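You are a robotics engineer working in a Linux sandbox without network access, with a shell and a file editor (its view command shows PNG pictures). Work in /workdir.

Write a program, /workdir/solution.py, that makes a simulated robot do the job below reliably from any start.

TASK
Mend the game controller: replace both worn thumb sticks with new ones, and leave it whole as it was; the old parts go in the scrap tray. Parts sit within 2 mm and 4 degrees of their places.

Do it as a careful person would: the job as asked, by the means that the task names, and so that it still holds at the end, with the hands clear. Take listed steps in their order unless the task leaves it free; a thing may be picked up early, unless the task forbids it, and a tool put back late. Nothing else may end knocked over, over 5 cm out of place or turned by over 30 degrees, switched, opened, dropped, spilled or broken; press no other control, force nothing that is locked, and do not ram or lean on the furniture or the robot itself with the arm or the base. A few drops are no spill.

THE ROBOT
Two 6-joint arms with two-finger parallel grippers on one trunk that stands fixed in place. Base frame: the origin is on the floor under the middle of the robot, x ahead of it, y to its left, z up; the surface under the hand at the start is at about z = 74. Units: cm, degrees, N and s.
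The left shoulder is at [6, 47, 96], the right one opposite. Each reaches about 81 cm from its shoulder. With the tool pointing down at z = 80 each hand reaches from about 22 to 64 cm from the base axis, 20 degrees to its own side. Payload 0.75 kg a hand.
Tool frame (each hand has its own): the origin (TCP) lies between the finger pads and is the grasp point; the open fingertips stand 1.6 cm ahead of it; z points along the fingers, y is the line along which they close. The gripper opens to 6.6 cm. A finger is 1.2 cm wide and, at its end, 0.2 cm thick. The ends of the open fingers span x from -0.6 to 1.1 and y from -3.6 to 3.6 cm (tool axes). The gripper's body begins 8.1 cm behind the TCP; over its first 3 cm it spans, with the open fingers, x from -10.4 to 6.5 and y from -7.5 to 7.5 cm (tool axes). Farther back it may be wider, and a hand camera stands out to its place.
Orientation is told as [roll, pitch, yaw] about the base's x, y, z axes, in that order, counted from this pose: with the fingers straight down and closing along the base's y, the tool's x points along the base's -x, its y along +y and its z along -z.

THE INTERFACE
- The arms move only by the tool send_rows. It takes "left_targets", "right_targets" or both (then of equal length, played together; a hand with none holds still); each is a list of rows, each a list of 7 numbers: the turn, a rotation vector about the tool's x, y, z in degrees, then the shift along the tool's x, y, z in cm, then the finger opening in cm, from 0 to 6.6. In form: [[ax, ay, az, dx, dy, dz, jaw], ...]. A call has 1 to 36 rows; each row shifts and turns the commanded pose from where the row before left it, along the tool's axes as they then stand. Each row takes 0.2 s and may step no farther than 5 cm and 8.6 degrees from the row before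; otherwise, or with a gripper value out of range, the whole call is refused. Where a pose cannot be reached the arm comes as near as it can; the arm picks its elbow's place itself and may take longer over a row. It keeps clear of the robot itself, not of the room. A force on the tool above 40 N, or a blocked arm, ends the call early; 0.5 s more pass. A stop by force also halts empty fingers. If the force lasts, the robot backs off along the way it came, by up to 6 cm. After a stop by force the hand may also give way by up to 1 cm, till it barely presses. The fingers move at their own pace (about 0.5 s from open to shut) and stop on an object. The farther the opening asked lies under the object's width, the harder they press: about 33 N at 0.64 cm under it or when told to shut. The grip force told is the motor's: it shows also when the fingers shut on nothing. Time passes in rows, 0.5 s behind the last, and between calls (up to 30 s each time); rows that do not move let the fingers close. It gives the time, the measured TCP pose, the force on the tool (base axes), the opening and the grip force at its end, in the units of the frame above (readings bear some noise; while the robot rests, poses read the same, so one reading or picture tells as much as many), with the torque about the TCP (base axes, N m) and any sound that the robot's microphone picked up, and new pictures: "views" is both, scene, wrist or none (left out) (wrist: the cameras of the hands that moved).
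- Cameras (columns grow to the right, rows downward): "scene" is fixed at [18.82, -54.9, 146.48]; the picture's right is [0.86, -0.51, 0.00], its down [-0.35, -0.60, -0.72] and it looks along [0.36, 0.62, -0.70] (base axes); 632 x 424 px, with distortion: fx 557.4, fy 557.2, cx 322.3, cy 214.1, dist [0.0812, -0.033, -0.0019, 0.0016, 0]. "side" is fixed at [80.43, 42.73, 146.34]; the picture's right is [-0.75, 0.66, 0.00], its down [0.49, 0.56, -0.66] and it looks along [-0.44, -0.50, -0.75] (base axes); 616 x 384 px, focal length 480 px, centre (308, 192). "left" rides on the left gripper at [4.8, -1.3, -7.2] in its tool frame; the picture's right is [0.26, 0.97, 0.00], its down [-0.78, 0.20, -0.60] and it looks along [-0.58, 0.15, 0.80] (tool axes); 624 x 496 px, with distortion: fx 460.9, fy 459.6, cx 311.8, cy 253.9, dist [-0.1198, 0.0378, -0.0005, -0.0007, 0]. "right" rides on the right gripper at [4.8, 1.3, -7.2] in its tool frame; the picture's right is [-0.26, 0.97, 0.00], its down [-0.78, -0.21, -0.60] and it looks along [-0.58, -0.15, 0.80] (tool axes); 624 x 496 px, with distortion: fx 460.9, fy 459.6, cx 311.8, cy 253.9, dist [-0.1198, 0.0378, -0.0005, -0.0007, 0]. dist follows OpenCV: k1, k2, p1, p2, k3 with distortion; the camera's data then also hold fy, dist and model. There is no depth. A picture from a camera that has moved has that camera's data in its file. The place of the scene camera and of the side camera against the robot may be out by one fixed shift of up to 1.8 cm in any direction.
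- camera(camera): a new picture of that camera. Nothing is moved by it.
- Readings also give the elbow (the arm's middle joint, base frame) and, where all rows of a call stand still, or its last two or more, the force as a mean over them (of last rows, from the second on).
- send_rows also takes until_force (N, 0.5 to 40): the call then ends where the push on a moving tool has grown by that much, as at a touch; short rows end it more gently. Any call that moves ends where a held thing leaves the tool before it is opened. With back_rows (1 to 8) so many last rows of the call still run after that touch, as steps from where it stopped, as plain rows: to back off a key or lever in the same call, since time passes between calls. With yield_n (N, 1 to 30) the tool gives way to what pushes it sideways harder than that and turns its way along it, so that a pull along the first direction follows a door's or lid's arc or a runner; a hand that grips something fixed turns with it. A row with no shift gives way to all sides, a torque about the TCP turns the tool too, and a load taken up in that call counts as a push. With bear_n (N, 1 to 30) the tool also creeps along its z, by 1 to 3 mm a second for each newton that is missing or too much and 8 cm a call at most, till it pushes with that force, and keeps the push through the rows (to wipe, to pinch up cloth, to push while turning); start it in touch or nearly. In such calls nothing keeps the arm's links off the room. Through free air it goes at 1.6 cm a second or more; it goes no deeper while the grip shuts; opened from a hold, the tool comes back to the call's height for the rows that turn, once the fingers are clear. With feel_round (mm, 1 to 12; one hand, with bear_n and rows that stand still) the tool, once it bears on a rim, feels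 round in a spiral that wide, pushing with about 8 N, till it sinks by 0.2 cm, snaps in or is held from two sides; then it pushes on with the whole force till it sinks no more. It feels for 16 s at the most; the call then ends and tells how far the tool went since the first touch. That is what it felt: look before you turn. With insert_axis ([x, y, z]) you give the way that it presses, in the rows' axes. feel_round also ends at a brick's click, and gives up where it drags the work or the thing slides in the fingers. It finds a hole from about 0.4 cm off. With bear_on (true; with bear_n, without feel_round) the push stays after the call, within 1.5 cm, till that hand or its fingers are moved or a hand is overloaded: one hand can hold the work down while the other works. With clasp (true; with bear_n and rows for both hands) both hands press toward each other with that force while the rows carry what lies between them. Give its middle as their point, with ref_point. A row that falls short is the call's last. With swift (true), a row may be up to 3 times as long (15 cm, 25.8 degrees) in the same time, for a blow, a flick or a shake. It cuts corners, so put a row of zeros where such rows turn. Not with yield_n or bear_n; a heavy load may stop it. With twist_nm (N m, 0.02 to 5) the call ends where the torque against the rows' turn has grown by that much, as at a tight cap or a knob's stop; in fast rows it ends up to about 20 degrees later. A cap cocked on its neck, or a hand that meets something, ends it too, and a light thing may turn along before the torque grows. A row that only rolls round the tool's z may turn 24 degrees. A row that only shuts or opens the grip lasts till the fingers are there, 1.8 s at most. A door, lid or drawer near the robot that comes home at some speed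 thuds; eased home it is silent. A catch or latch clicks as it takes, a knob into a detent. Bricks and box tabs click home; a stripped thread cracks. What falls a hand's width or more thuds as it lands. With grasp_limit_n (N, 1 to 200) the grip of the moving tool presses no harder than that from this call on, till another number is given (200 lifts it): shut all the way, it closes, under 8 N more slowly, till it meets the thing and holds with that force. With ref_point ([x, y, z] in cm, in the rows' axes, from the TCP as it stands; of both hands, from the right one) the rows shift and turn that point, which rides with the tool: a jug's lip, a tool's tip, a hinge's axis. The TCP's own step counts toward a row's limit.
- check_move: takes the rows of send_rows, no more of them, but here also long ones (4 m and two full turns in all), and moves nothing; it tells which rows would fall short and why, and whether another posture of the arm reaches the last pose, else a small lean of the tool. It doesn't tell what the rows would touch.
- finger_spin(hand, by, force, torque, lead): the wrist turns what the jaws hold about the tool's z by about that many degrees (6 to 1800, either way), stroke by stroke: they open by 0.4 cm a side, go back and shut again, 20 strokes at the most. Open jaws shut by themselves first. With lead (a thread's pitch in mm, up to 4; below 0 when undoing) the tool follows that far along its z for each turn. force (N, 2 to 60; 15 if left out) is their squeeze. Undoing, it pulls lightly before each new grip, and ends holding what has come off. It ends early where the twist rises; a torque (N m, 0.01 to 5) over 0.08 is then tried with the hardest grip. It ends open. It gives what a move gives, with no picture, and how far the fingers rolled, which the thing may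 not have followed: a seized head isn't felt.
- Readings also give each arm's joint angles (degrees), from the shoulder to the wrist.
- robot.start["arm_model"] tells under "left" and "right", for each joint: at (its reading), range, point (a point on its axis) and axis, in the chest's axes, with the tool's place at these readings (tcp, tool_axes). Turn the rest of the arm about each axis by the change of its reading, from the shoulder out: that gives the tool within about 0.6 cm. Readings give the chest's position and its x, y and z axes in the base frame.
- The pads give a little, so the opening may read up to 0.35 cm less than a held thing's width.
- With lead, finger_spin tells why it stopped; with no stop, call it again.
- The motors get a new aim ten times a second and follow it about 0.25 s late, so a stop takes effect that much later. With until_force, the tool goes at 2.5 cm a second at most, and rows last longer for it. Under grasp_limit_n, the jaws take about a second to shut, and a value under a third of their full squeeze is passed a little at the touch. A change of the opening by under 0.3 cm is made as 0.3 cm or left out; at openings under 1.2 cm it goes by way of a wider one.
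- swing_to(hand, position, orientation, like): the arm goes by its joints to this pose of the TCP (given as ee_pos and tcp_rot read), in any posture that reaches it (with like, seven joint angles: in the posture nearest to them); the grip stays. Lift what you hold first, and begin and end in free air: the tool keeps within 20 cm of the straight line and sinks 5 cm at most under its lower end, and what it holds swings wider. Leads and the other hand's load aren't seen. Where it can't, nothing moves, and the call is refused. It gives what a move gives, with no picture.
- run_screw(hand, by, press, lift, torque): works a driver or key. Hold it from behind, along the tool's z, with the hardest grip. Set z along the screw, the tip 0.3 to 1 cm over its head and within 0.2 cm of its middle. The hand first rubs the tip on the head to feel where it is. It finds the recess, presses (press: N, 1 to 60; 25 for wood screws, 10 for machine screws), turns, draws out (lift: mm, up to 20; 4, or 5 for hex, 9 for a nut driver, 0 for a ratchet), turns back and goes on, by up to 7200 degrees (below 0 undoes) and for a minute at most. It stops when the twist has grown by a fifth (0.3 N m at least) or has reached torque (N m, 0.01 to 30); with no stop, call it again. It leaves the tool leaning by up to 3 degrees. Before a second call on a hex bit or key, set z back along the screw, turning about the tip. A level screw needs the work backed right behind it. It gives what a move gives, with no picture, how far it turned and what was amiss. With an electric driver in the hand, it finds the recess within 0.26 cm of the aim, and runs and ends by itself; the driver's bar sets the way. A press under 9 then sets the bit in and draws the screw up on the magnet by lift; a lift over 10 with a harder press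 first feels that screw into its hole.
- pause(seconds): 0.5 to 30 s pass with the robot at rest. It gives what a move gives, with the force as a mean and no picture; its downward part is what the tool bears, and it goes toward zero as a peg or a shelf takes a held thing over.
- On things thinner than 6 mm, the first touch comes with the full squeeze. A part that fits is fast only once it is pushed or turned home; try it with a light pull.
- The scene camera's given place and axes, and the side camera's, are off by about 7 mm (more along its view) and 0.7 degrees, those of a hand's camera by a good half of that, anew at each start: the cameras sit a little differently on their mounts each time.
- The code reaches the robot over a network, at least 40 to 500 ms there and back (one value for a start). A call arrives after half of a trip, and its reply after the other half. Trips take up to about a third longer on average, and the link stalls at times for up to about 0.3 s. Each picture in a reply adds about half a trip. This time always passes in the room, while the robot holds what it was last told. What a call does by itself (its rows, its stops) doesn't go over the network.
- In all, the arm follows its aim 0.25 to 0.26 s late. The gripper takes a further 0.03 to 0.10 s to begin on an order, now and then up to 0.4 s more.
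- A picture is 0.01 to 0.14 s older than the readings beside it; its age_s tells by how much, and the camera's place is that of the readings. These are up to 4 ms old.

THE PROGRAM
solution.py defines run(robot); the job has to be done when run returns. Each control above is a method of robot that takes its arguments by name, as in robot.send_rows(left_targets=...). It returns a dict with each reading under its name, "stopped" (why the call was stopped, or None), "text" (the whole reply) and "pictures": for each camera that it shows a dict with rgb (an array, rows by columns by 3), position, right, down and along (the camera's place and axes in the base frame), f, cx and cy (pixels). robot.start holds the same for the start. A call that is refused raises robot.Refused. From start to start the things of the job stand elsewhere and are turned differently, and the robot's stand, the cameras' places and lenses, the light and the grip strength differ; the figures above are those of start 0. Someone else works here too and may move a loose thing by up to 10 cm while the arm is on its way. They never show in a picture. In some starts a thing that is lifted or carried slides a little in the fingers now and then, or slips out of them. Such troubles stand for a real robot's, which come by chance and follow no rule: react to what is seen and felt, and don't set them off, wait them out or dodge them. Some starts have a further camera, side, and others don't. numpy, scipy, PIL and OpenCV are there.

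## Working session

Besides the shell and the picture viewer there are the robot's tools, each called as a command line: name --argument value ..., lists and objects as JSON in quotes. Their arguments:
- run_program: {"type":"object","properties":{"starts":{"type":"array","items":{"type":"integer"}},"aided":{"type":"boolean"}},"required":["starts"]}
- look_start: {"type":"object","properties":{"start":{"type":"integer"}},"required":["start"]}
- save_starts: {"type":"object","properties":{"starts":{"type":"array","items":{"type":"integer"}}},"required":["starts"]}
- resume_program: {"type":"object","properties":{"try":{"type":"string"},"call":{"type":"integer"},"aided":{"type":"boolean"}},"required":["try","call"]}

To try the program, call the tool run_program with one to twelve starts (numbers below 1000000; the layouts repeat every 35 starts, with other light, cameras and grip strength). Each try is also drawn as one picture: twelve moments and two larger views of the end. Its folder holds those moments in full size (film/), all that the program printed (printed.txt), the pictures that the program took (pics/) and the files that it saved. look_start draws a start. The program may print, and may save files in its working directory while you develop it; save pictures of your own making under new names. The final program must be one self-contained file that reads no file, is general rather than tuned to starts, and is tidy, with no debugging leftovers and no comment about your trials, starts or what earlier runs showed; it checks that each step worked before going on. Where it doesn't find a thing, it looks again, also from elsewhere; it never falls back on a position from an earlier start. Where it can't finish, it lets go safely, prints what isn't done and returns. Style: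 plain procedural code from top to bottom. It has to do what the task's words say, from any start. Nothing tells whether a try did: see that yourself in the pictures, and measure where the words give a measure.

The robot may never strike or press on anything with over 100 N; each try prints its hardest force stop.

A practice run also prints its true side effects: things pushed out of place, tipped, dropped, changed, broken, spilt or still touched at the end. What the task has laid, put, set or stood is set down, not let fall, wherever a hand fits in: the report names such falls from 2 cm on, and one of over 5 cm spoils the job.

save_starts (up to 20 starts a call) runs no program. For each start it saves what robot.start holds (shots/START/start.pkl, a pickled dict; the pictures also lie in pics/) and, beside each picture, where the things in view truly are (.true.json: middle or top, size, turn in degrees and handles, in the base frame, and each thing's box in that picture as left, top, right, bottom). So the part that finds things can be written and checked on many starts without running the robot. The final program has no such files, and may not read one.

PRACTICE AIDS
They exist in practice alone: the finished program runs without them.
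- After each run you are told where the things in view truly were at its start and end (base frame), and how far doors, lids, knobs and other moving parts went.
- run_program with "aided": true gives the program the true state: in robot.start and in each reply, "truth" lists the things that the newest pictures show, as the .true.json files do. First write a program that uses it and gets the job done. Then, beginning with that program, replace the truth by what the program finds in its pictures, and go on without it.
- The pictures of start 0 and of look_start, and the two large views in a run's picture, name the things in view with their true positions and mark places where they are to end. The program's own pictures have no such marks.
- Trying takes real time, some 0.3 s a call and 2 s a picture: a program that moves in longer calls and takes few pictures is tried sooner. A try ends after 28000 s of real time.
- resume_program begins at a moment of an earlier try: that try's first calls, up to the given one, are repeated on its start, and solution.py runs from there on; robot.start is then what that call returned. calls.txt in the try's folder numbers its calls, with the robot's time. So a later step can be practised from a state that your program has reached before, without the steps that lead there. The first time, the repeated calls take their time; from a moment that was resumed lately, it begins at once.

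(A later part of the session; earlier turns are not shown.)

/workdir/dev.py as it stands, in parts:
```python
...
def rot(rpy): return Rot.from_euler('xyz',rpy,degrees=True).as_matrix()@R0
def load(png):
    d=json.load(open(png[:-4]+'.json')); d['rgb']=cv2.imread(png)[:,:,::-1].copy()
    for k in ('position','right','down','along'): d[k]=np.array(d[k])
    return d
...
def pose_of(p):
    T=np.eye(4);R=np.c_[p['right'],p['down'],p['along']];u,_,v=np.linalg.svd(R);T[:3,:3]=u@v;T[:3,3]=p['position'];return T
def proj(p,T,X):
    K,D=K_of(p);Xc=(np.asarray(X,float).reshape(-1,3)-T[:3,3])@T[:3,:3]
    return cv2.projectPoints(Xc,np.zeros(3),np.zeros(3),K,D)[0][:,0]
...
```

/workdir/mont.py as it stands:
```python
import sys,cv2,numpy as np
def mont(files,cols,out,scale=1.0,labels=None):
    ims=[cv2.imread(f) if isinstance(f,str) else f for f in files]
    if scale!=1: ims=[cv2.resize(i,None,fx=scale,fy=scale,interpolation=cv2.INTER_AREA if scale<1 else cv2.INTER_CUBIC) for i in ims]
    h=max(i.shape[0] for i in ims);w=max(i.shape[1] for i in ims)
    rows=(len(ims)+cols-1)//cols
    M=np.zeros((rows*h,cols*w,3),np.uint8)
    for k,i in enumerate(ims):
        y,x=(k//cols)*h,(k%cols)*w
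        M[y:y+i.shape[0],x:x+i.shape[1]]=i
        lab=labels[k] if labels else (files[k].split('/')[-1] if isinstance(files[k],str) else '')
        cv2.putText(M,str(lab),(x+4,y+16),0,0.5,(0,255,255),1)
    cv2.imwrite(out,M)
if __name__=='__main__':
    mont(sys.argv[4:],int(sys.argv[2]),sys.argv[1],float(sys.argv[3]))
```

View /workdir/v/b.png

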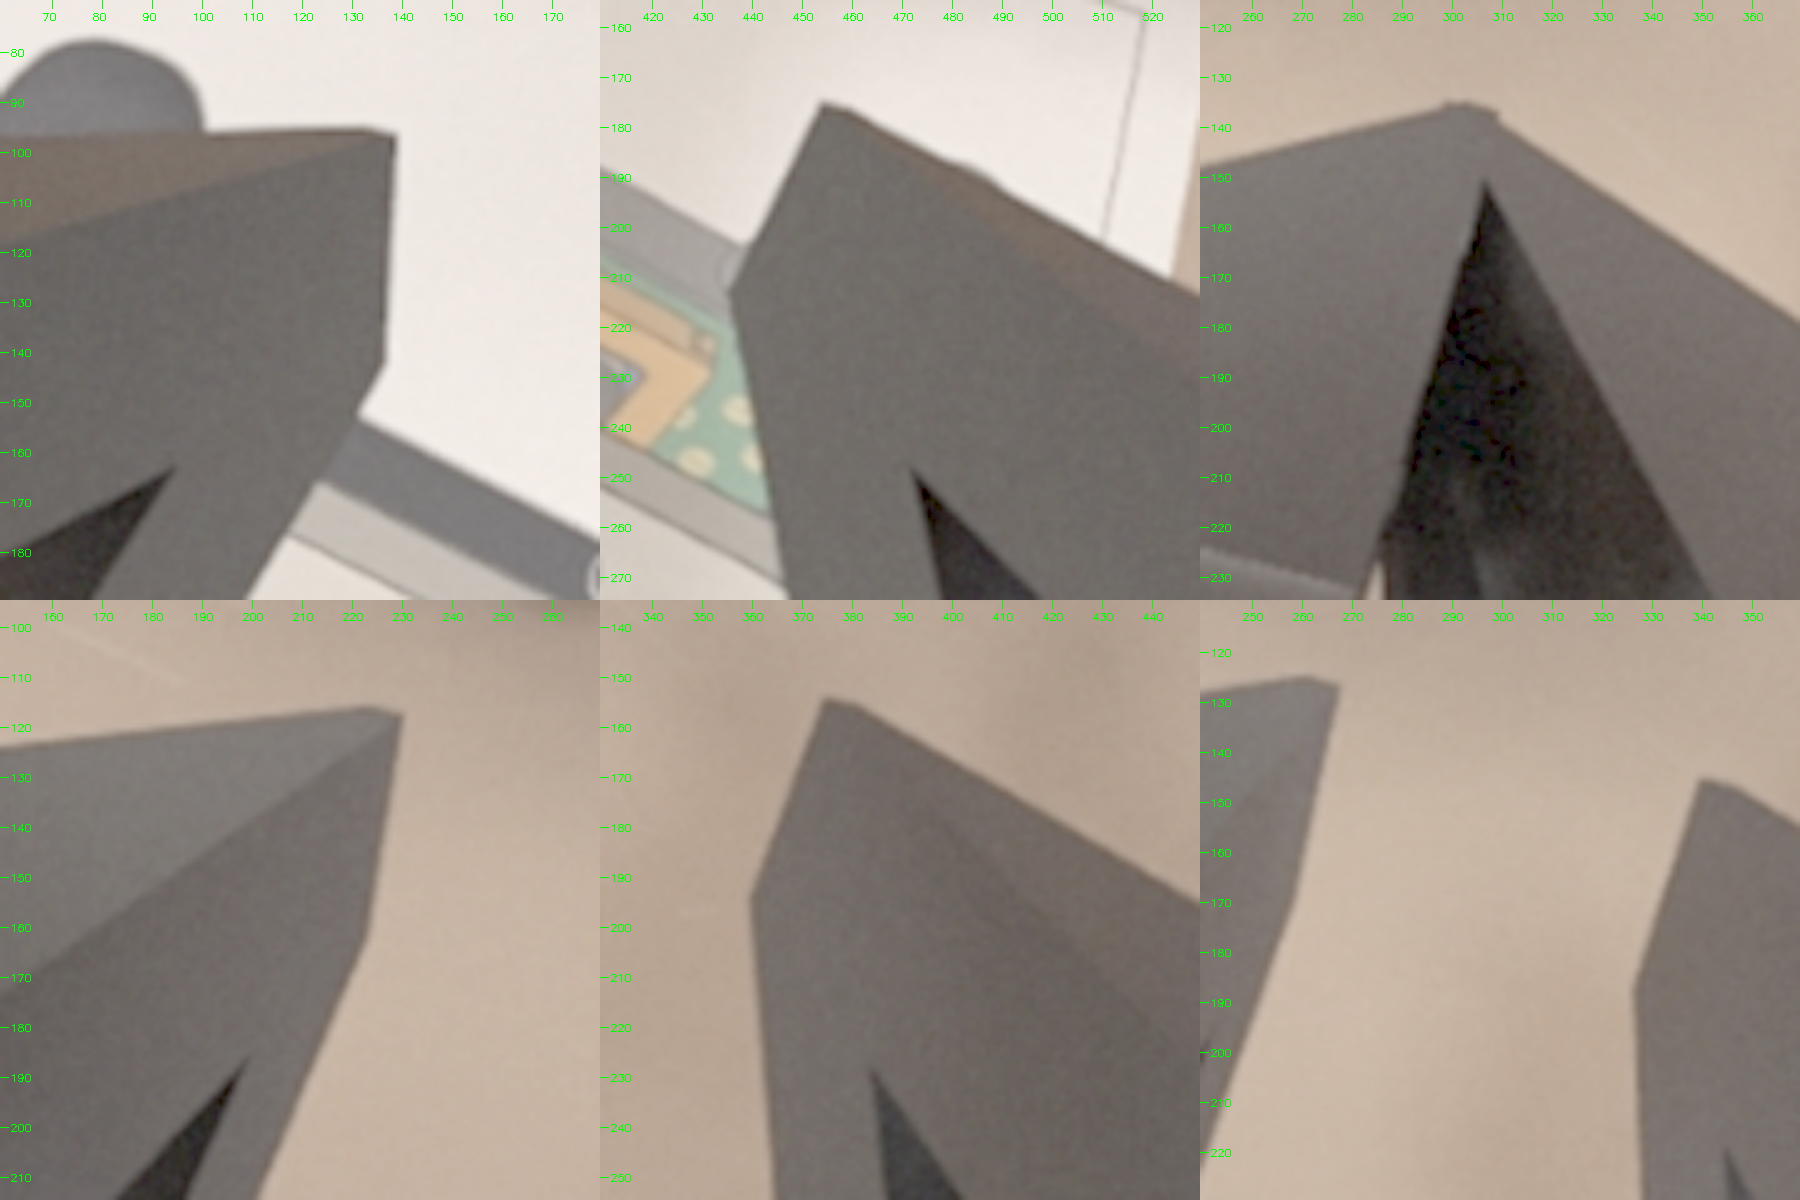

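View /workdir/runs/003_start0/film.png

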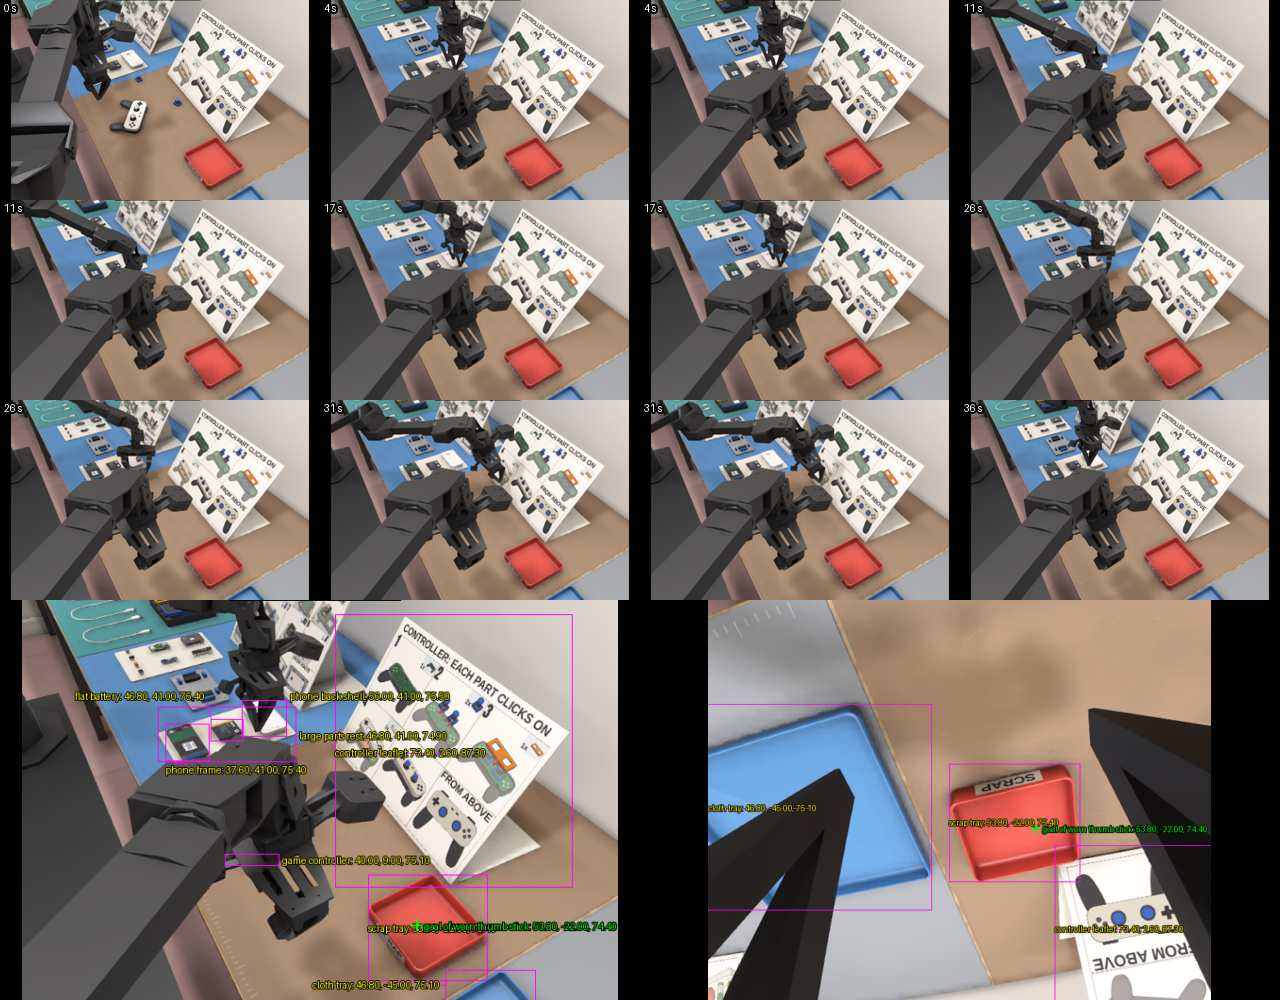

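```bash
cd /workdir; cat > t1.py <<'E'
from dev import *
from scipy.optimize import least_squares
P='runs/003_start0/pics/'
L=pickle.load(open('runs/003_start0/log0.pkl','rb'))
p=load(P+'019_left.png')
for r in L[1:]:
    if 'left' in r['pictures']:
        Tt=np.eye(4);Tt[:3,:3]=rot(r['left_tcp_rot']);Tt[:3,3]=r['left_ee_pos']
        Tc=np.linalg.inv(Tt)@pose_of(r['pictures']['left'])
        print(Tc[:3,3].round(3),Tc[:3,:3].T.round(4).ravel())
obs={'AL':[(138.8,96.8),(229.9,117.3),(267.3,126.8)],'AR':[(454,175),(374.4,154.2),(339.5,145.2)],'BL':[(136.5,142),(222.6,162.5),(258,171)],'BR':[(435.5,213),(359.5,194),(326,188)]}
J=[6.59,2.99,1.51]
for k,o in obs.items():
    sg=-1 if k[1]=='L' else 1
    f=lambda x:(proj(p,Tc,[x+[0,sg*j/2,0] for j in J])-o).ravel()
    s=least_squares(f,[0,0,1.6]);print(k,s.x.round(3),s.fun.round(2))
E
python3 t1.py
```

```text
[ 4.913 -1.406 -7.245] [ 0.2546  0.9671  0.0016 -0.7753  0.2051 -0.5973 -0.578   0.1508  0.802 ]
[ 4.814 -1.396 -7.235] [ 0.2546  0.967   0.0018 -0.7749  0.2051 -0.5978 -0.5785  0.1508  0.8016]
[ 4.8   -1.439 -7.226] [ 0.2553  0.9669  0.0011 -0.7755  0.2055 -0.597  -0.5775  0.1516  0.8022]
[ 4.998 -1.302 -7.263] [ 2.553e-01  9.669e-01  9.000e-04 -7.758e-01  2.054e-01 -5.966e-01
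 -5.770e-01  1.517e-01  8.025e-01]
[ 4.97  -1.277 -7.247] [ 0.2553  0.9669  0.0016 -0.7757  0.2058 -0.5966 -0.5771  0.1511  0.8026]
[ 4.92  -1.422 -7.249] [ 2.556e-01  9.668e-01  9.000e-04 -7.755e-01  2.056e-01 -5.969e-01
 -5.773e-01  1.519e-01  8.023e-01]
[ 4.904 -1.346 -7.223] [ 0.2554  0.9668  0.0018 -0.7753  0.2059 -0.597  -0.5776  0.1511  0.8022]
[ 4.791 -1.416 -7.228] [ 2.557e-01  9.668e-01  1.000e-04 -7.746e-01  2.049e-01 -5.983e-01
 -5.785e-01  1.530e-01  8.012e-01]
[ 4.992 -1.261 -7.226] [ 0.2557  0.9667  0.0012 -0.7765  0.2061 -0.5955 -0.5759  0.1514  0.8034]
[ 4.908 -1.403 -7.294] [ 0.2567  0.9665  0.0013 -0.7752  0.2067 -0.597  -0.5773  0.1523  0.8022]
[ 4.91  -1.432 -7.269] [ 2.562e-01  9.666e-01  8.000e-04 -7.755e-01  2.060e-01 -5.968e-01
 -5.771e-01  1.523e-01  8.024e-01]
[ 4.921 -1.419 -7.246] [ 0.2552  0.9669  0.0016 -0.7756  0.2057 -0.5968 -0.5774  0.1511  0.8024]
[ 4.911 -1.398 -7.237] [ 0.2557  0.9667  0.001  -0.7754  0.2057 -0.597  -0.5773  0.1519  0.8022]
[ 4.908 -1.406 -7.237] [ 0.2563  0.9666  0.0012 -0.7754  0.2064 -0.5968 -0.5771  0.152   0.8024]
AL [ 1.429 -0.655  1.511] [-0.03 -0.34  0.27  0.47 -0.24 -0.13]
AR [ 1.425 -0.667  1.491] [ 0.04  0.08 -0.16 -0.12  0.12  0.04]
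BL [ 0.453 -0.644  1.483] [-0.25  0.77  0.32 -0.18 -0.06 -0.61]
BR [ 0.434 -0.666  1.497] [-0.05  0.3  -0.27  0.78  0.31 -1.06]
```

```bash
cd /workdir; cat > vis0.py <<'E'
import numpy as np, cv2
from scipy.spatial.transform import Rotation as Rot
def frame(R=np.eye(3),p=(0,0,0)):
    T=np.eye(4);T[:3,:3]=R;T[:3,3]=p;return T
def turn(v): return Rot.from_rotvec(v,degrees=True).as_matrix()
def flat(x,y,z,yaw): return frame(turn([0,0,yaw]),(x,y,z))
inv=np.linalg.inv
def carry(T,P): return np.asarray(P,float)@T[:3,:3].T+T[:3,3]
def cam_pose(p):
    u,_,v=np.linalg.svd(np.c_[p['right'],p['down'],p['along']]);return frame(u@v,p['position'])
def project(pic,X):
    z=np.maximum(X[...,2],0.3);x=X[...,0]/z;y=X[...,1]/z
    k1,k2,p1,p2,k3=pic.get('dist',np.zeros(5))
    r2=np.minimum(x*x+y*y,1.5);g=1+r2*(k1+r2*(k2+r2*k3))
    u=x*g+2*p1*x*y+p2*(r2+2*x*x);v=y*g+p1*(r2+2*y*y)+2*p2*x*y
    return np.stack([pic['f']*u+pic['cx'],pic.get('fy',pic['f'])*v+pic['cy']],-1)
def rounded(cx,cy,w,h,r,z,step=0.2):
    "rows: point(3), outward normal(3)"
    out=[];a,b=w/2-r,h/2-r
    for k,(sx,sy) in enumerate(((1,1),(-1,1),(-1,-1),(1,-1))):
        n=int(round(r*np.pi/2/step))
        for t in (k+(np.arange(n)+.5)/max(n,1))*np.pi/2:
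            out.append([cx+sx*a+r*np.cos(t),cy+sy*b+r*np.sin(t),z,np.cos(t),np.sin(t),0])
        nx,ny=((0,1),(-1,0),(0,-1),(1,0))[k];L=a if nx==0 else b;n=int(round(2*L/step))
        for t in ((np.arange(n)+.5)/max(n,1)*2-1)*L:
            out.append([cx+nx*w/2+abs(ny)*t,cy+ny*h/2+abs(nx)*t,z,nx,ny,0])
    return np.array(out).reshape(-1,6)
def ring(cx,cy,r,z,step=0.2): return rounded(cx,cy,2*r,2*r,r,z,step)
def tag(E,w): return np.c_[E,np.tile(w,(len(E),1))]
def logim(pic):
    if 'log' not in pic: pic['log']=np.log(cv2.GaussianBlur(pic['rgb'].astype(np.float32),(0,0),0.8)+25)
    return pic['log']
def geom(pic,T,E):
    P=carry(T,E[:,:3]);uv=project(pic,P)
    N=E[:,3:6]@T[:3,:3].T;tan=np.cross(T[:3,2],N)
    t=project(pic,P+0.01*tan)-uv;t/=np.linalg.norm(t,axis=1,keepdims=True)+1e-12
    n=np.c_[t[:,1],-t[:,0]];n*=np.sign(np.sum(n*(project(pic,P+0.01*N)-uv),1))[:,None]
    return uv,n,t
def seek(pic,uv,n,t,W,r,thr=0.02):
    s=np.arange(-r-2,r+3.)
    g=0
    for o in (-1.2,0,1.2):
        xy=(uv[:,None]+s[None,:,None]*n[:,None]+o*t[:,None]).astype(np.float32)
        g=g+np.einsum('nsc,nc->ns',cv2.remap(logim(pic),xy[...,0],xy[...,1],cv2.INTER_LINEAR,borderMode=cv2.BORDER_REPLICATE),W)/3
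    d=(g[:,2:]-g[:,:-2])/2;s=s[1:-1]
    pk=(d[:,1:-1]>=d[:,:-2])&(d[:,1:-1]>d[:,2:])&(d[:,1:-1]>thr)
    sc=np.where(pk,np.sqrt(np.abs(d[:,1:-1]))*np.exp(-0.5*(s[1:-1]/r)**2),0)
    k=sc.argmax(1)+1;i=np.arange(len(k));a,b,c=d[i,k-1],d[i,k],d[i,k+1]
    off=s[k]+np.clip(0.5*(a-c)/np.minimum(a-2*b+c,-1e-9),-1,1)
    return off,sc.max(1)>0
def step(x): return frame(Rot.from_rotvec(x[:3]).as_matrix(),x[3:])
def fit(pic,T,E,radii=(14,8,4,3),mask=None,sig=(0.2,0.2,0.2,3,3,3)):
    H,Wd=pic['rgb'].shape[:2];T0=T.copy()
    for r in radii:
        uv,n,t=geom(pic,T,E)
        vis=(uv[:,0]>4)&(uv[:,0]<Wd-5)&(uv[:,1]>4)&(uv[:,1]<H-5)
        if mask is not None: vis[vis]&=mask[uv[vis,1].astype(int),uv[vis,0].astype(int)]==0
        off,ok=seek(pic,uv,n,t,E[:,6:9],r);ok&=vis
        q=(uv+off[:,None]*n)[ok];nn=n[ok];P=E[ok,:3]
        for c in (r,r/2,r/3,r/4):
            c=max(c,0.6)
            res=lambda T:np.sum((project(pic,carry(T,P))-q)*nn,1)
            e=res(T);J=np.stack([(res(T@step(d))-e)/1e-5 for d in 1e-5*np.eye(6)],1)
            w=1/(1+(e/c)**2)**2
            D=inv(T0)@T;x0=np.r_[Rot.from_matrix(D[:3,:3]).as_rotvec(),D[:3,3]];Pr=np.diag(1/np.array(sig)**2)
            A=J.T@(J*w[:,None])+Pr
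            T=T@step(-np.linalg.solve(A,J.T@(w*e)+Pr@x0))
    e=res(T);good=np.zeros(len(E),bool);good[ok]=np.abs(e)<1.2
    return T,dict(vis=vis,good=good,q=uv+off[:,None]*n,n=n,ok=ok,rms=np.sqrt(np.mean(e[np.abs(e)<1.2]**2)),cov=inv(A))
def draw(pic,T,E,info=None,s=2):
    im=cv2.resize(pic['rgb'][:,:,::-1],None,fx=s,fy=s,interpolation=cv2.INTER_CUBIC)
    for k,(u,v) in enumerate(project(pic,carry(T,E[:,:3]))):
        c=(0,255,0) if info is None or info['good'][k] else ((0,0,255) if info['vis'][k] else (255,128,0))
        cv2.circle(im,(int((u+.5)*s*8),int((v+.5)*s*8)),10,c,-1,cv2.LINE_AA,3)
    return im
UP=np.ones(3)/3;DOWN=-UP
def plate_edges(w=14.0,h=5.4,r=1.5,z=2.5,hx=2.3,hy=-0.25,hr=1.12,dx=-5.3,dy=0.1,dl=2.0,dw=0.75,dz=2.7,bx=5.3,by=0.1,bs=0.75,br=0.35,bz=2.7,sx=0.8,sy=1.65,sw=0.8,sh=0.32,sz=2.6,st=None):
    cross=np.r_[rounded(dx,dy,dl,dw,0.1,dz),rounded(dx,dy,dw,dl,0.1,dz)]
    cross=cross[np.maximum(abs(cross[:,0]-dx),abs(cross[:,1]-dy))>dw/2+0.1]
    return np.r_[tag(rounded(0,0,w,h,r,z),[0,0,-1]),tag(ring(-hx,hy,hr,z),UP),tag(ring(hx,hy,hr,z),UP),tag(cross,UP),
      tag(np.concatenate([ring(bx+a*bs,by+b*bs,br,bz) for a,b in ((1,0),(-1,0),(0,1),(0,-1))]),UP),
      tag(np.r_[rounded(-sx,sy,sw,sh,sh/2,sz),rounded(sx,sy,sw,sh,sh/2,sz)],UP)]
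E
cat > t2.py <<'E'
from dev import *
from vis0 import *
P='runs/003_start0/pics/'
E=plate_edges();ims=[]
for f in ('003_left.png','004_left.png','005_left.png','007_left.png'):
    p=load(P+f);T=inv(cam_pose(p))@flat(41.8,7.4,74,-131)
    T,i=fit(p,T,E,(30,20,14,8,4,3))
    W=cam_pose(p)@T
    print(W[:3,3].round(2),Rot.from_matrix(W[:3,:3]).as_euler('xyz',degrees=True).round(2),i['good'].sum(),i['vis'].sum(),i['rms'].round(2),np.sqrt(np.diag(i['cov'])).round(4))
    ims.append(draw(p,T,E,i,1.5)[:500])
mont(ims,2,'v/a.png')
E
python3 t2.py
```

```text
[41.85  8.17 73.66] [  -2.83    4.35 -128.39] 208 269 0.51 [0.0088 0.0049 0.0022 0.0078 0.0216 0.0238]
[41.54  7.77 73.7 ] [   0.24    4.35 -128.83] 194 310 0.49 [0.0056 0.0031 0.0017 0.0051 0.0135 0.0126]
[42.31  7.07 73.87] [   0.5     4.3  -128.87] 185 237 0.52 [0.0105 0.0035 0.0014 0.0129 0.0219 0.0209]
[42.17  6.92 73.84] [   0.42    4.28 -129.03] 179 243 0.51 [0.0084 0.0028 0.0013 0.0108 0.0175 0.0168]
```

View /workdir/v/a.png

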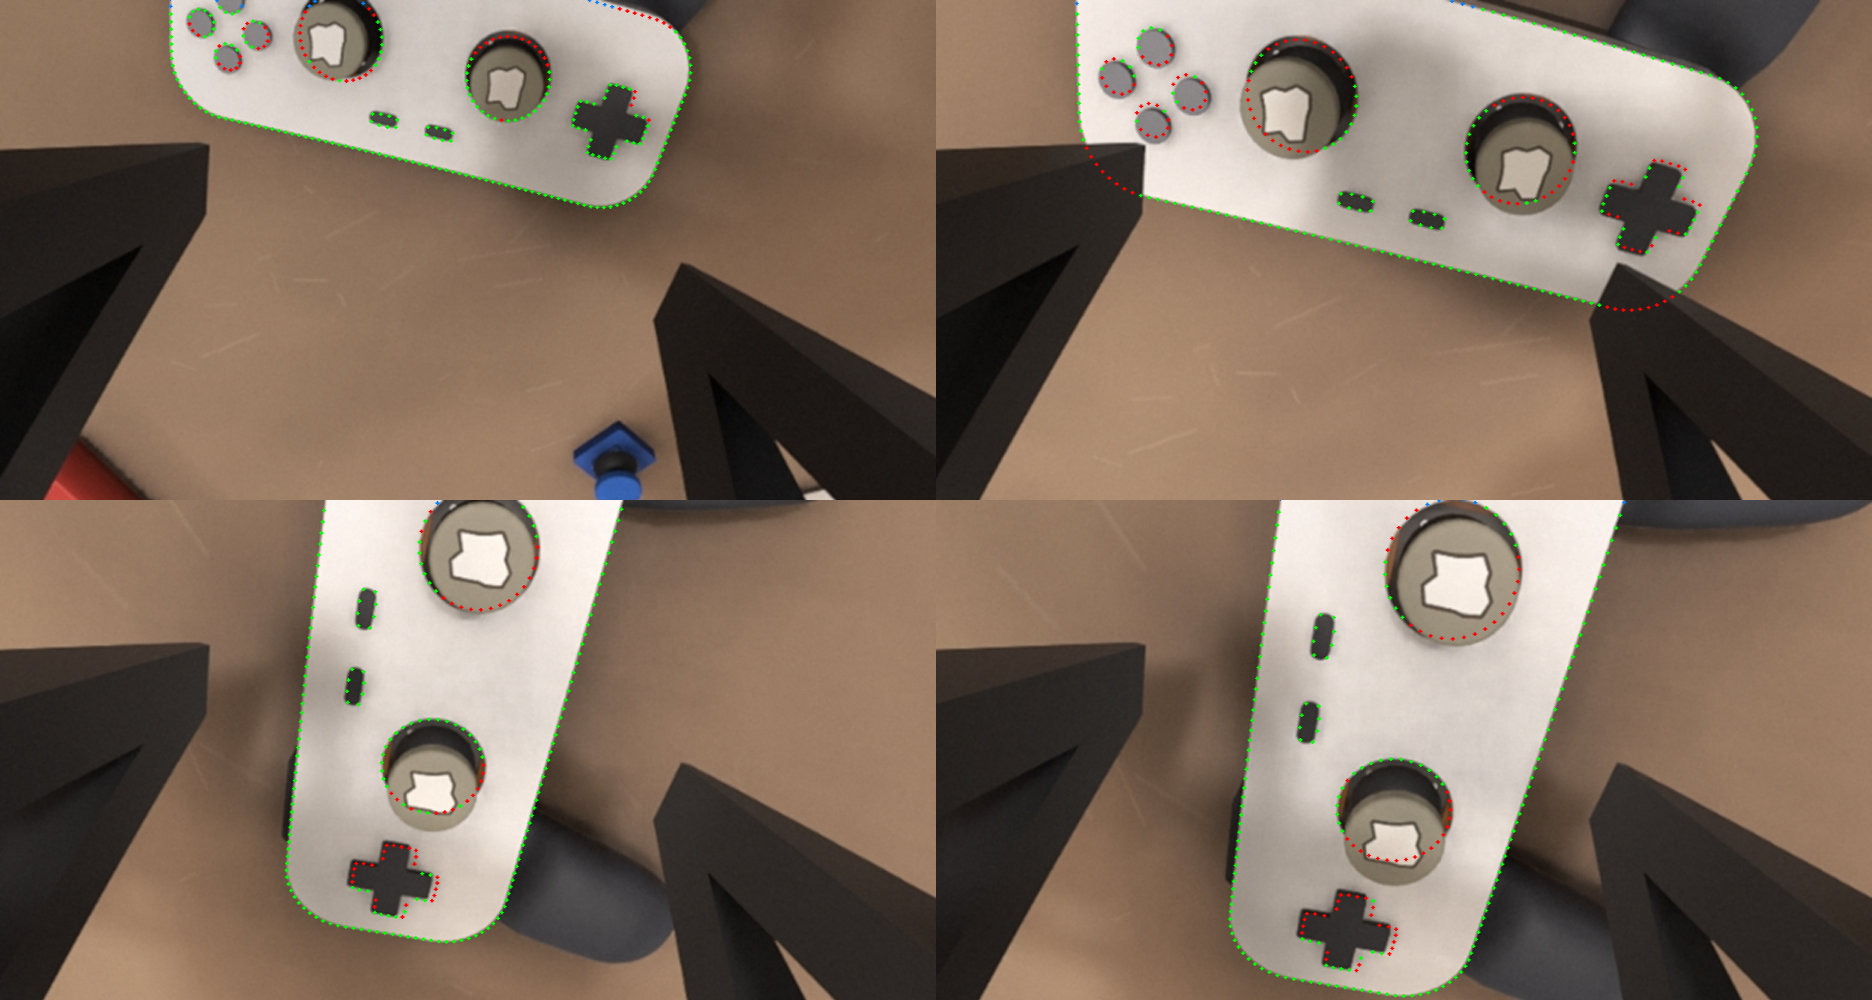

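```bash
cd /workdir; cat > mot0.py <<'E'
import pickle
R0=np.diag([-1.,1,-1])
S={}
def reading(h,r=None):
    r=r or S['r'];return frame(Rot.from_euler('xyz',r[h+'_tcp_rot'],degrees=True).as_matrix()@R0,r[h+'_ee_pos'])
def tool(x,y,z,yaw=0,roll=0,pitch=0): return frame(Rot.from_euler('xyz',[roll,pitch,yaw],degrees=True).as_matrix()@R0,(x,y,z))
def begin(robot):
    S.update(robot=robot,r=robot.start,log=[],aim={},jaw={})
    S['model']=robot.start.get('arm_model')
    for h in ('left','right'): S['aim'][h]=reading(h);S['jaw'][h]=6.6
def rows_to(A,B,jaw,step=2.5,n=1):
    rv=Rot.from_matrix(A[:3,:3].T@B[:3,:3]).as_rotvec(degrees=True);d=B[:3,3]-A[:3,3]
    n=int(max(n,np.ceil(np.linalg.norm(d)/step),np.ceil(np.linalg.norm(rv)/8)))
    return [[float(v) for v in (*(rv/n),*((A[:3,:3]@turn(rv*i/n)).T@d/n),jaw)] for i in range(n)]
def send(h,path,jaw=None,step=2.5,n=1,rest=1,note='',**k):
    if jaw is not None:S['jaw'][h]=jaw
    rows=[];A=S['aim'][h]
    for B in (path if isinstance(path,list) else [path]): rows+=rows_to(A,B,S['jaw'][h],step,n);A=B
    rows+=[[0.]*6+[S['jaw'][h]]]*rest
    while rows:
        r=S['robot'].send_rows(**{h+'_targets':rows[:36]},**k);rows=rows[36:]
    S['r']=r;S['aim'][h]=A
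    if r['stopped']: S['aim'][h]=reading(h)
    S['log'].append(dict(h=h,aim=A,note=note,r={a:b for a,b in r.items() if a!='pictures'}))
    extra=[l for l in r['text'].split('\n') if not l.startswith(('left_','right_','chest','time_s','left joints','right joints'))]
    print(len(S['log']),note,h,'aim',A[:3,3].round(2),'at',r[h+'_ee_pos'],r[h+'_tcp_rot'],'F',r[h+'_contact_force'],'jaw',r[h+'_gripper_width'],r[h+'_gripper_force'],'t',r['time_s'],r['stopped'] or '',extra or '')
    return r
def chain(m,q):
    T=np.eye(4);ax=[];pt=[]
    for j in (0,1,3,4,5,6):
        a=np.array(m['axis'][j]);p=np.array(m['point'][j]);a=a/np.linalg.norm(a)
        ax.append(T[:3,:3]@a);pt.append(carry(T,p)+[0,0,96])
        R=turn(a*(q[j]-m['at'][j]));T=T@frame(R,p-R@p)
    F=frame(p=(0,0,96))@T@frame(np.array(m['tool_axes']).T,m['tcp'])
    ax=np.array(ax);pt=np.array(pt)
    J=np.r_[ax.T,np.cross(ax,F[:3,3]-pt).T*np.pi/180]
    return F,J
def gap(A,B): return np.r_[Rot.from_matrix(B[:3,:3]@A[:3,:3].T).as_rotvec(degrees=True),B[:3,3]-A[:3,3]]
def shifted(A,d): return frame(turn(d[:3])@A[:3,:3],A[:3,3]+d[3:])
E
cat > e1.py <<'E'
def run(robot):
    begin(robot)
    send('left',tool(41.8,7.4,86,49),rest=3)
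    for k in range(3):
        r=robot.pause(seconds=1);print(r['left_ee_pos'],r['left_tcp_rot'],r['left_contact_force'])
    base=S['aim']['left'].copy()
    F,J=chain(S['model']['left'],r['left_joint angles']);print(gap(F,reading('left')))
    for j in range(6):
        for a in (0.3,0.6,0.9,1.2,1.5,1.2,0.9,0.6,0.3,0,-0.3,-0.6,-0.9,-1.2,-1.5,0):
            r=send('left',shifted(base,J[:,j]*a*(1 if j<3 else 1.5)),note=f'j{j} {a}')
    pickle.dump((S['model'],S['log']),open('log.pkl','wb'))
E
cat vis0.py mot0.py e1.py > solution.py
```

```text
(no output)
```

run_program --starts '[0]'

```text
start 0: the program ran to its end; ended at 102 s after 100 calls; force stops 0; side effects: none; picture: runs/004_start0/film.png
truly, at the start (base frame, cm): game controller middle [40.0, 9.0, 75.1], turned -131.0 degrees; new thumb stick middle [52.6, 27.0, 75.3], turned -88.0 degrees; new thumb stick middle [59.1, 6.4, 75.3], turned -71.0 degrees; stick retainer middle [41.6, 7.6, 75.7], turned -131.0 degrees; controller faceplate middle [41.8, 7.4, 76.1], turned -131.0 degrees; worn thumb stick middle [43.1, 9.4, 76.6], turned -131.0 degrees; worn thumb stick middle [40.1, 5.9, 76.6], turned -131.0 degrees; scrap top [53.8, -22.0, 74.4], turned -90.0 degrees; phone frame middle [37.6, 41.0, 75.4], turned -90.0 degrees; flat battery middle [46.8, 41.0, 75.4], turned -90.0 degrees; large parts rest middle [46.8, 41.0, 74.9], turned -90.0 degrees; phone back shell middle [56.0, 41.0, 75.5], turned -90.0 degrees; scrap tray middle [53.8, -22.0, 75.4], turned -90.0 degrees
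truly, at the end (base frame, cm): game controller middle [40.0, 9.0, 75.1], turned -131.0 degrees; new thumb stick middle [52.6, 27.0, 75.3], turned -88.0 degrees; new thumb stick middle [59.1, 6.4, 75.3], turned -71.0 degrees; stick retainer middle [41.6, 7.6, 75.7], turned -131.0 degrees; controller faceplate middle [41.8, 7.4, 76.1], turned -131.0 degrees; worn thumb stick middle [43.1, 9.4, 76.6], turned -131.0 degrees; worn thumb stick middle [40.1, 5.9, 76.6], turned -131.0 degrees; scrap top [53.8, -22.0, 74.4], turned -90.0 degrees; controller leaflet middle [73.4, 2.6, 87.3], turned -94.0 degrees; scrap tray middle [53.8, -22.0, 75.4], turned -90.0 degrees; phone frame middle [37.6, 41.0, 75.4], turned -90.0 degrees; flat battery middle [46.8, 41.0, 75.4], turned -90.0 degrees; large parts rest middle [46.8, 41.0, 74.9], turned -90.0 degrees; phone back shell middle [56.0, 41.0, 75.5], turned -90.0 degrees
 [42.01  7.17 86.  ] at [41.95, 7.33, 85.83] [0.0, -0.2, 49.0] F [-4.2, 4.0, 0.7] jaw 6.59 0.1 t 82.7  
78 j4 -0.9 left aim [42.12  7.05 86.  ] at [42.06, 7.2, 85.85] [-0.5, -0.1, 49.0] F [-5.6, 5.4, -0.5] jaw 6.59 0.1 t 83.6  
79 j4 -1.2 left aim [42.22  6.94 86.  ] at [42.32, 7.01, 85.86] [-1.3, -0.2, 48.9] F [-2.3, 1.6, 0.6] jaw 6.59 0.2 t 84.6  
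80 j4 -1.5 left aim [42.33  6.82 85.99] at [42.38, 6.83, 85.88] [-1.8, 0.1, 49.0] F [-1.9, 2.0, 0.6] jaw 6.59 0.1 t 85.6  
81 j4 0 left aim [41.8  7.4 86. ] at [41.91, 7.31, 85.85] [0.1, -0.1, 49.0] F [-1.7, 1.2, 0.0] jaw 6.59 0.0 t 86.6  
82 j5 0.3 left aim [41.8  7.4 86. ] at [41.92, 7.29, 85.85] [0.1, -0.1, 49.2] F [1.8, -2.8, 0.3] jaw 6.59 0.0 t 87.5  
83 j5 0.6 left aim [41.8  7.4 86. ] at [41.92, 7.3, 85.84] [0.1, -0.1, 49.2] F [2.5, -2.6, 0.9] jaw 6.59 0.1 t 88.5  
84 j5 0.9 left aim [41.8  7.4 86. ] at [41.92, 7.3, 85.83] [0.1, -0.1, 50.0] F [1.2, -1.3, 0.8] jaw 6.59 0.1 t 89.5  
85 j5 1.2 left aim [41.8  7.4 86. ] at [41.75, 7.42, 85.83] [0.7, -0.2, 50.3] F [-5.8, 6.0, -0.8] jaw 6.59 0.1 t 90.5  
86 j5 1.5 left aim [41.8  7.4 86. ] at [41.94, 7.3, 85.84] [0.0, -0.1, 50.8] F [3.7, -2.8, 0.6] jaw 6.59 0.0 t 91.5  
87 j5 1.2 left aim [41.8  7.4 86. ] at [41.93, 7.31, 85.83] [0.0, -0.1, 50.8] F [2.8, -1.9, -0.5] jaw 6.59 0.1 t 92.5  
88 j5 0.9 left aim [41.8  7.4 86. ] at [41.8, 7.41, 85.83] [0.5, -0.1, 50.5] F [-5.4, 6.2, -0.9] jaw 6.59 0.1 t 93.4  
89 j5 0.6 left aim [41.8  7.4 86. ] at [41.76, 7.45, 85.84] [0.7, -0.1, 50.2] F [-6.7, 6.7, -1.4] jaw 6.59 0.1 t 94.4  
90 j5 0.3 left aim [41.8  7.4 86. ] at [41.89, 7.33, 85.85] [0.2, -0.1, 50.0] F [0.7, -1.5, 1.0] jaw 6.59 0.0 t 95.4  
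91 j5 0 left aim [41.8  7.4 86. ] at [41.9, 7.32, 85.84] [0.1, -0.1, 49.2] F [2.1, -2.5, 0.4] jaw 6.59 0.0 t 96.4  
92 j5 -0.3 left aim [41.8  7.4 86. ] at [41.9, 7.32, 85.83] [0.2, -0.1, 49.0] F [1.9, -1.6, -0.3] jaw 6.59 0.0 t 97.4  
93 j5 -0.6 left aim [41.8  7.4 86. ] at [41.91, 7.31, 85.83] [0.1, -0.1, 48.5] F [2.6, -2.6, 0.9] jaw 6.59 0.0 t 98.3  
94 j5 -0.9 left aim [41.8  7.4 86. ] at [41.91, 7.31, 85.82] [0.1, -0.1, 48.1] F [1.3, -3.0, 1.0] jaw 6.59 0.1 t 99.3  
95 j5 -1.2 left aim [41.8  7.4 86. ] at [41.91, 7.31, 85.82] [0.1, -0.1, 47.9] F [1.3, -0.6, -1.1] jaw 6.59 0.0 t 100.3  
96 j5 -1.5 left aim [41.8  7.4 86. ] at [41.91, 7.31, 85.82] [0.1, -0.1, 47.2] F [0.7, -0.5, 0.2] jaw 6.59 0.1 t 101.3  
97 j5 0 left aim [41.8  7.4 86. ] at [41.9, 7.31, 85.82] [0.1, -0.1, 48.7] F [1.1, -1.0, -0.4] jaw 6.59 0.0 t 102.3
```

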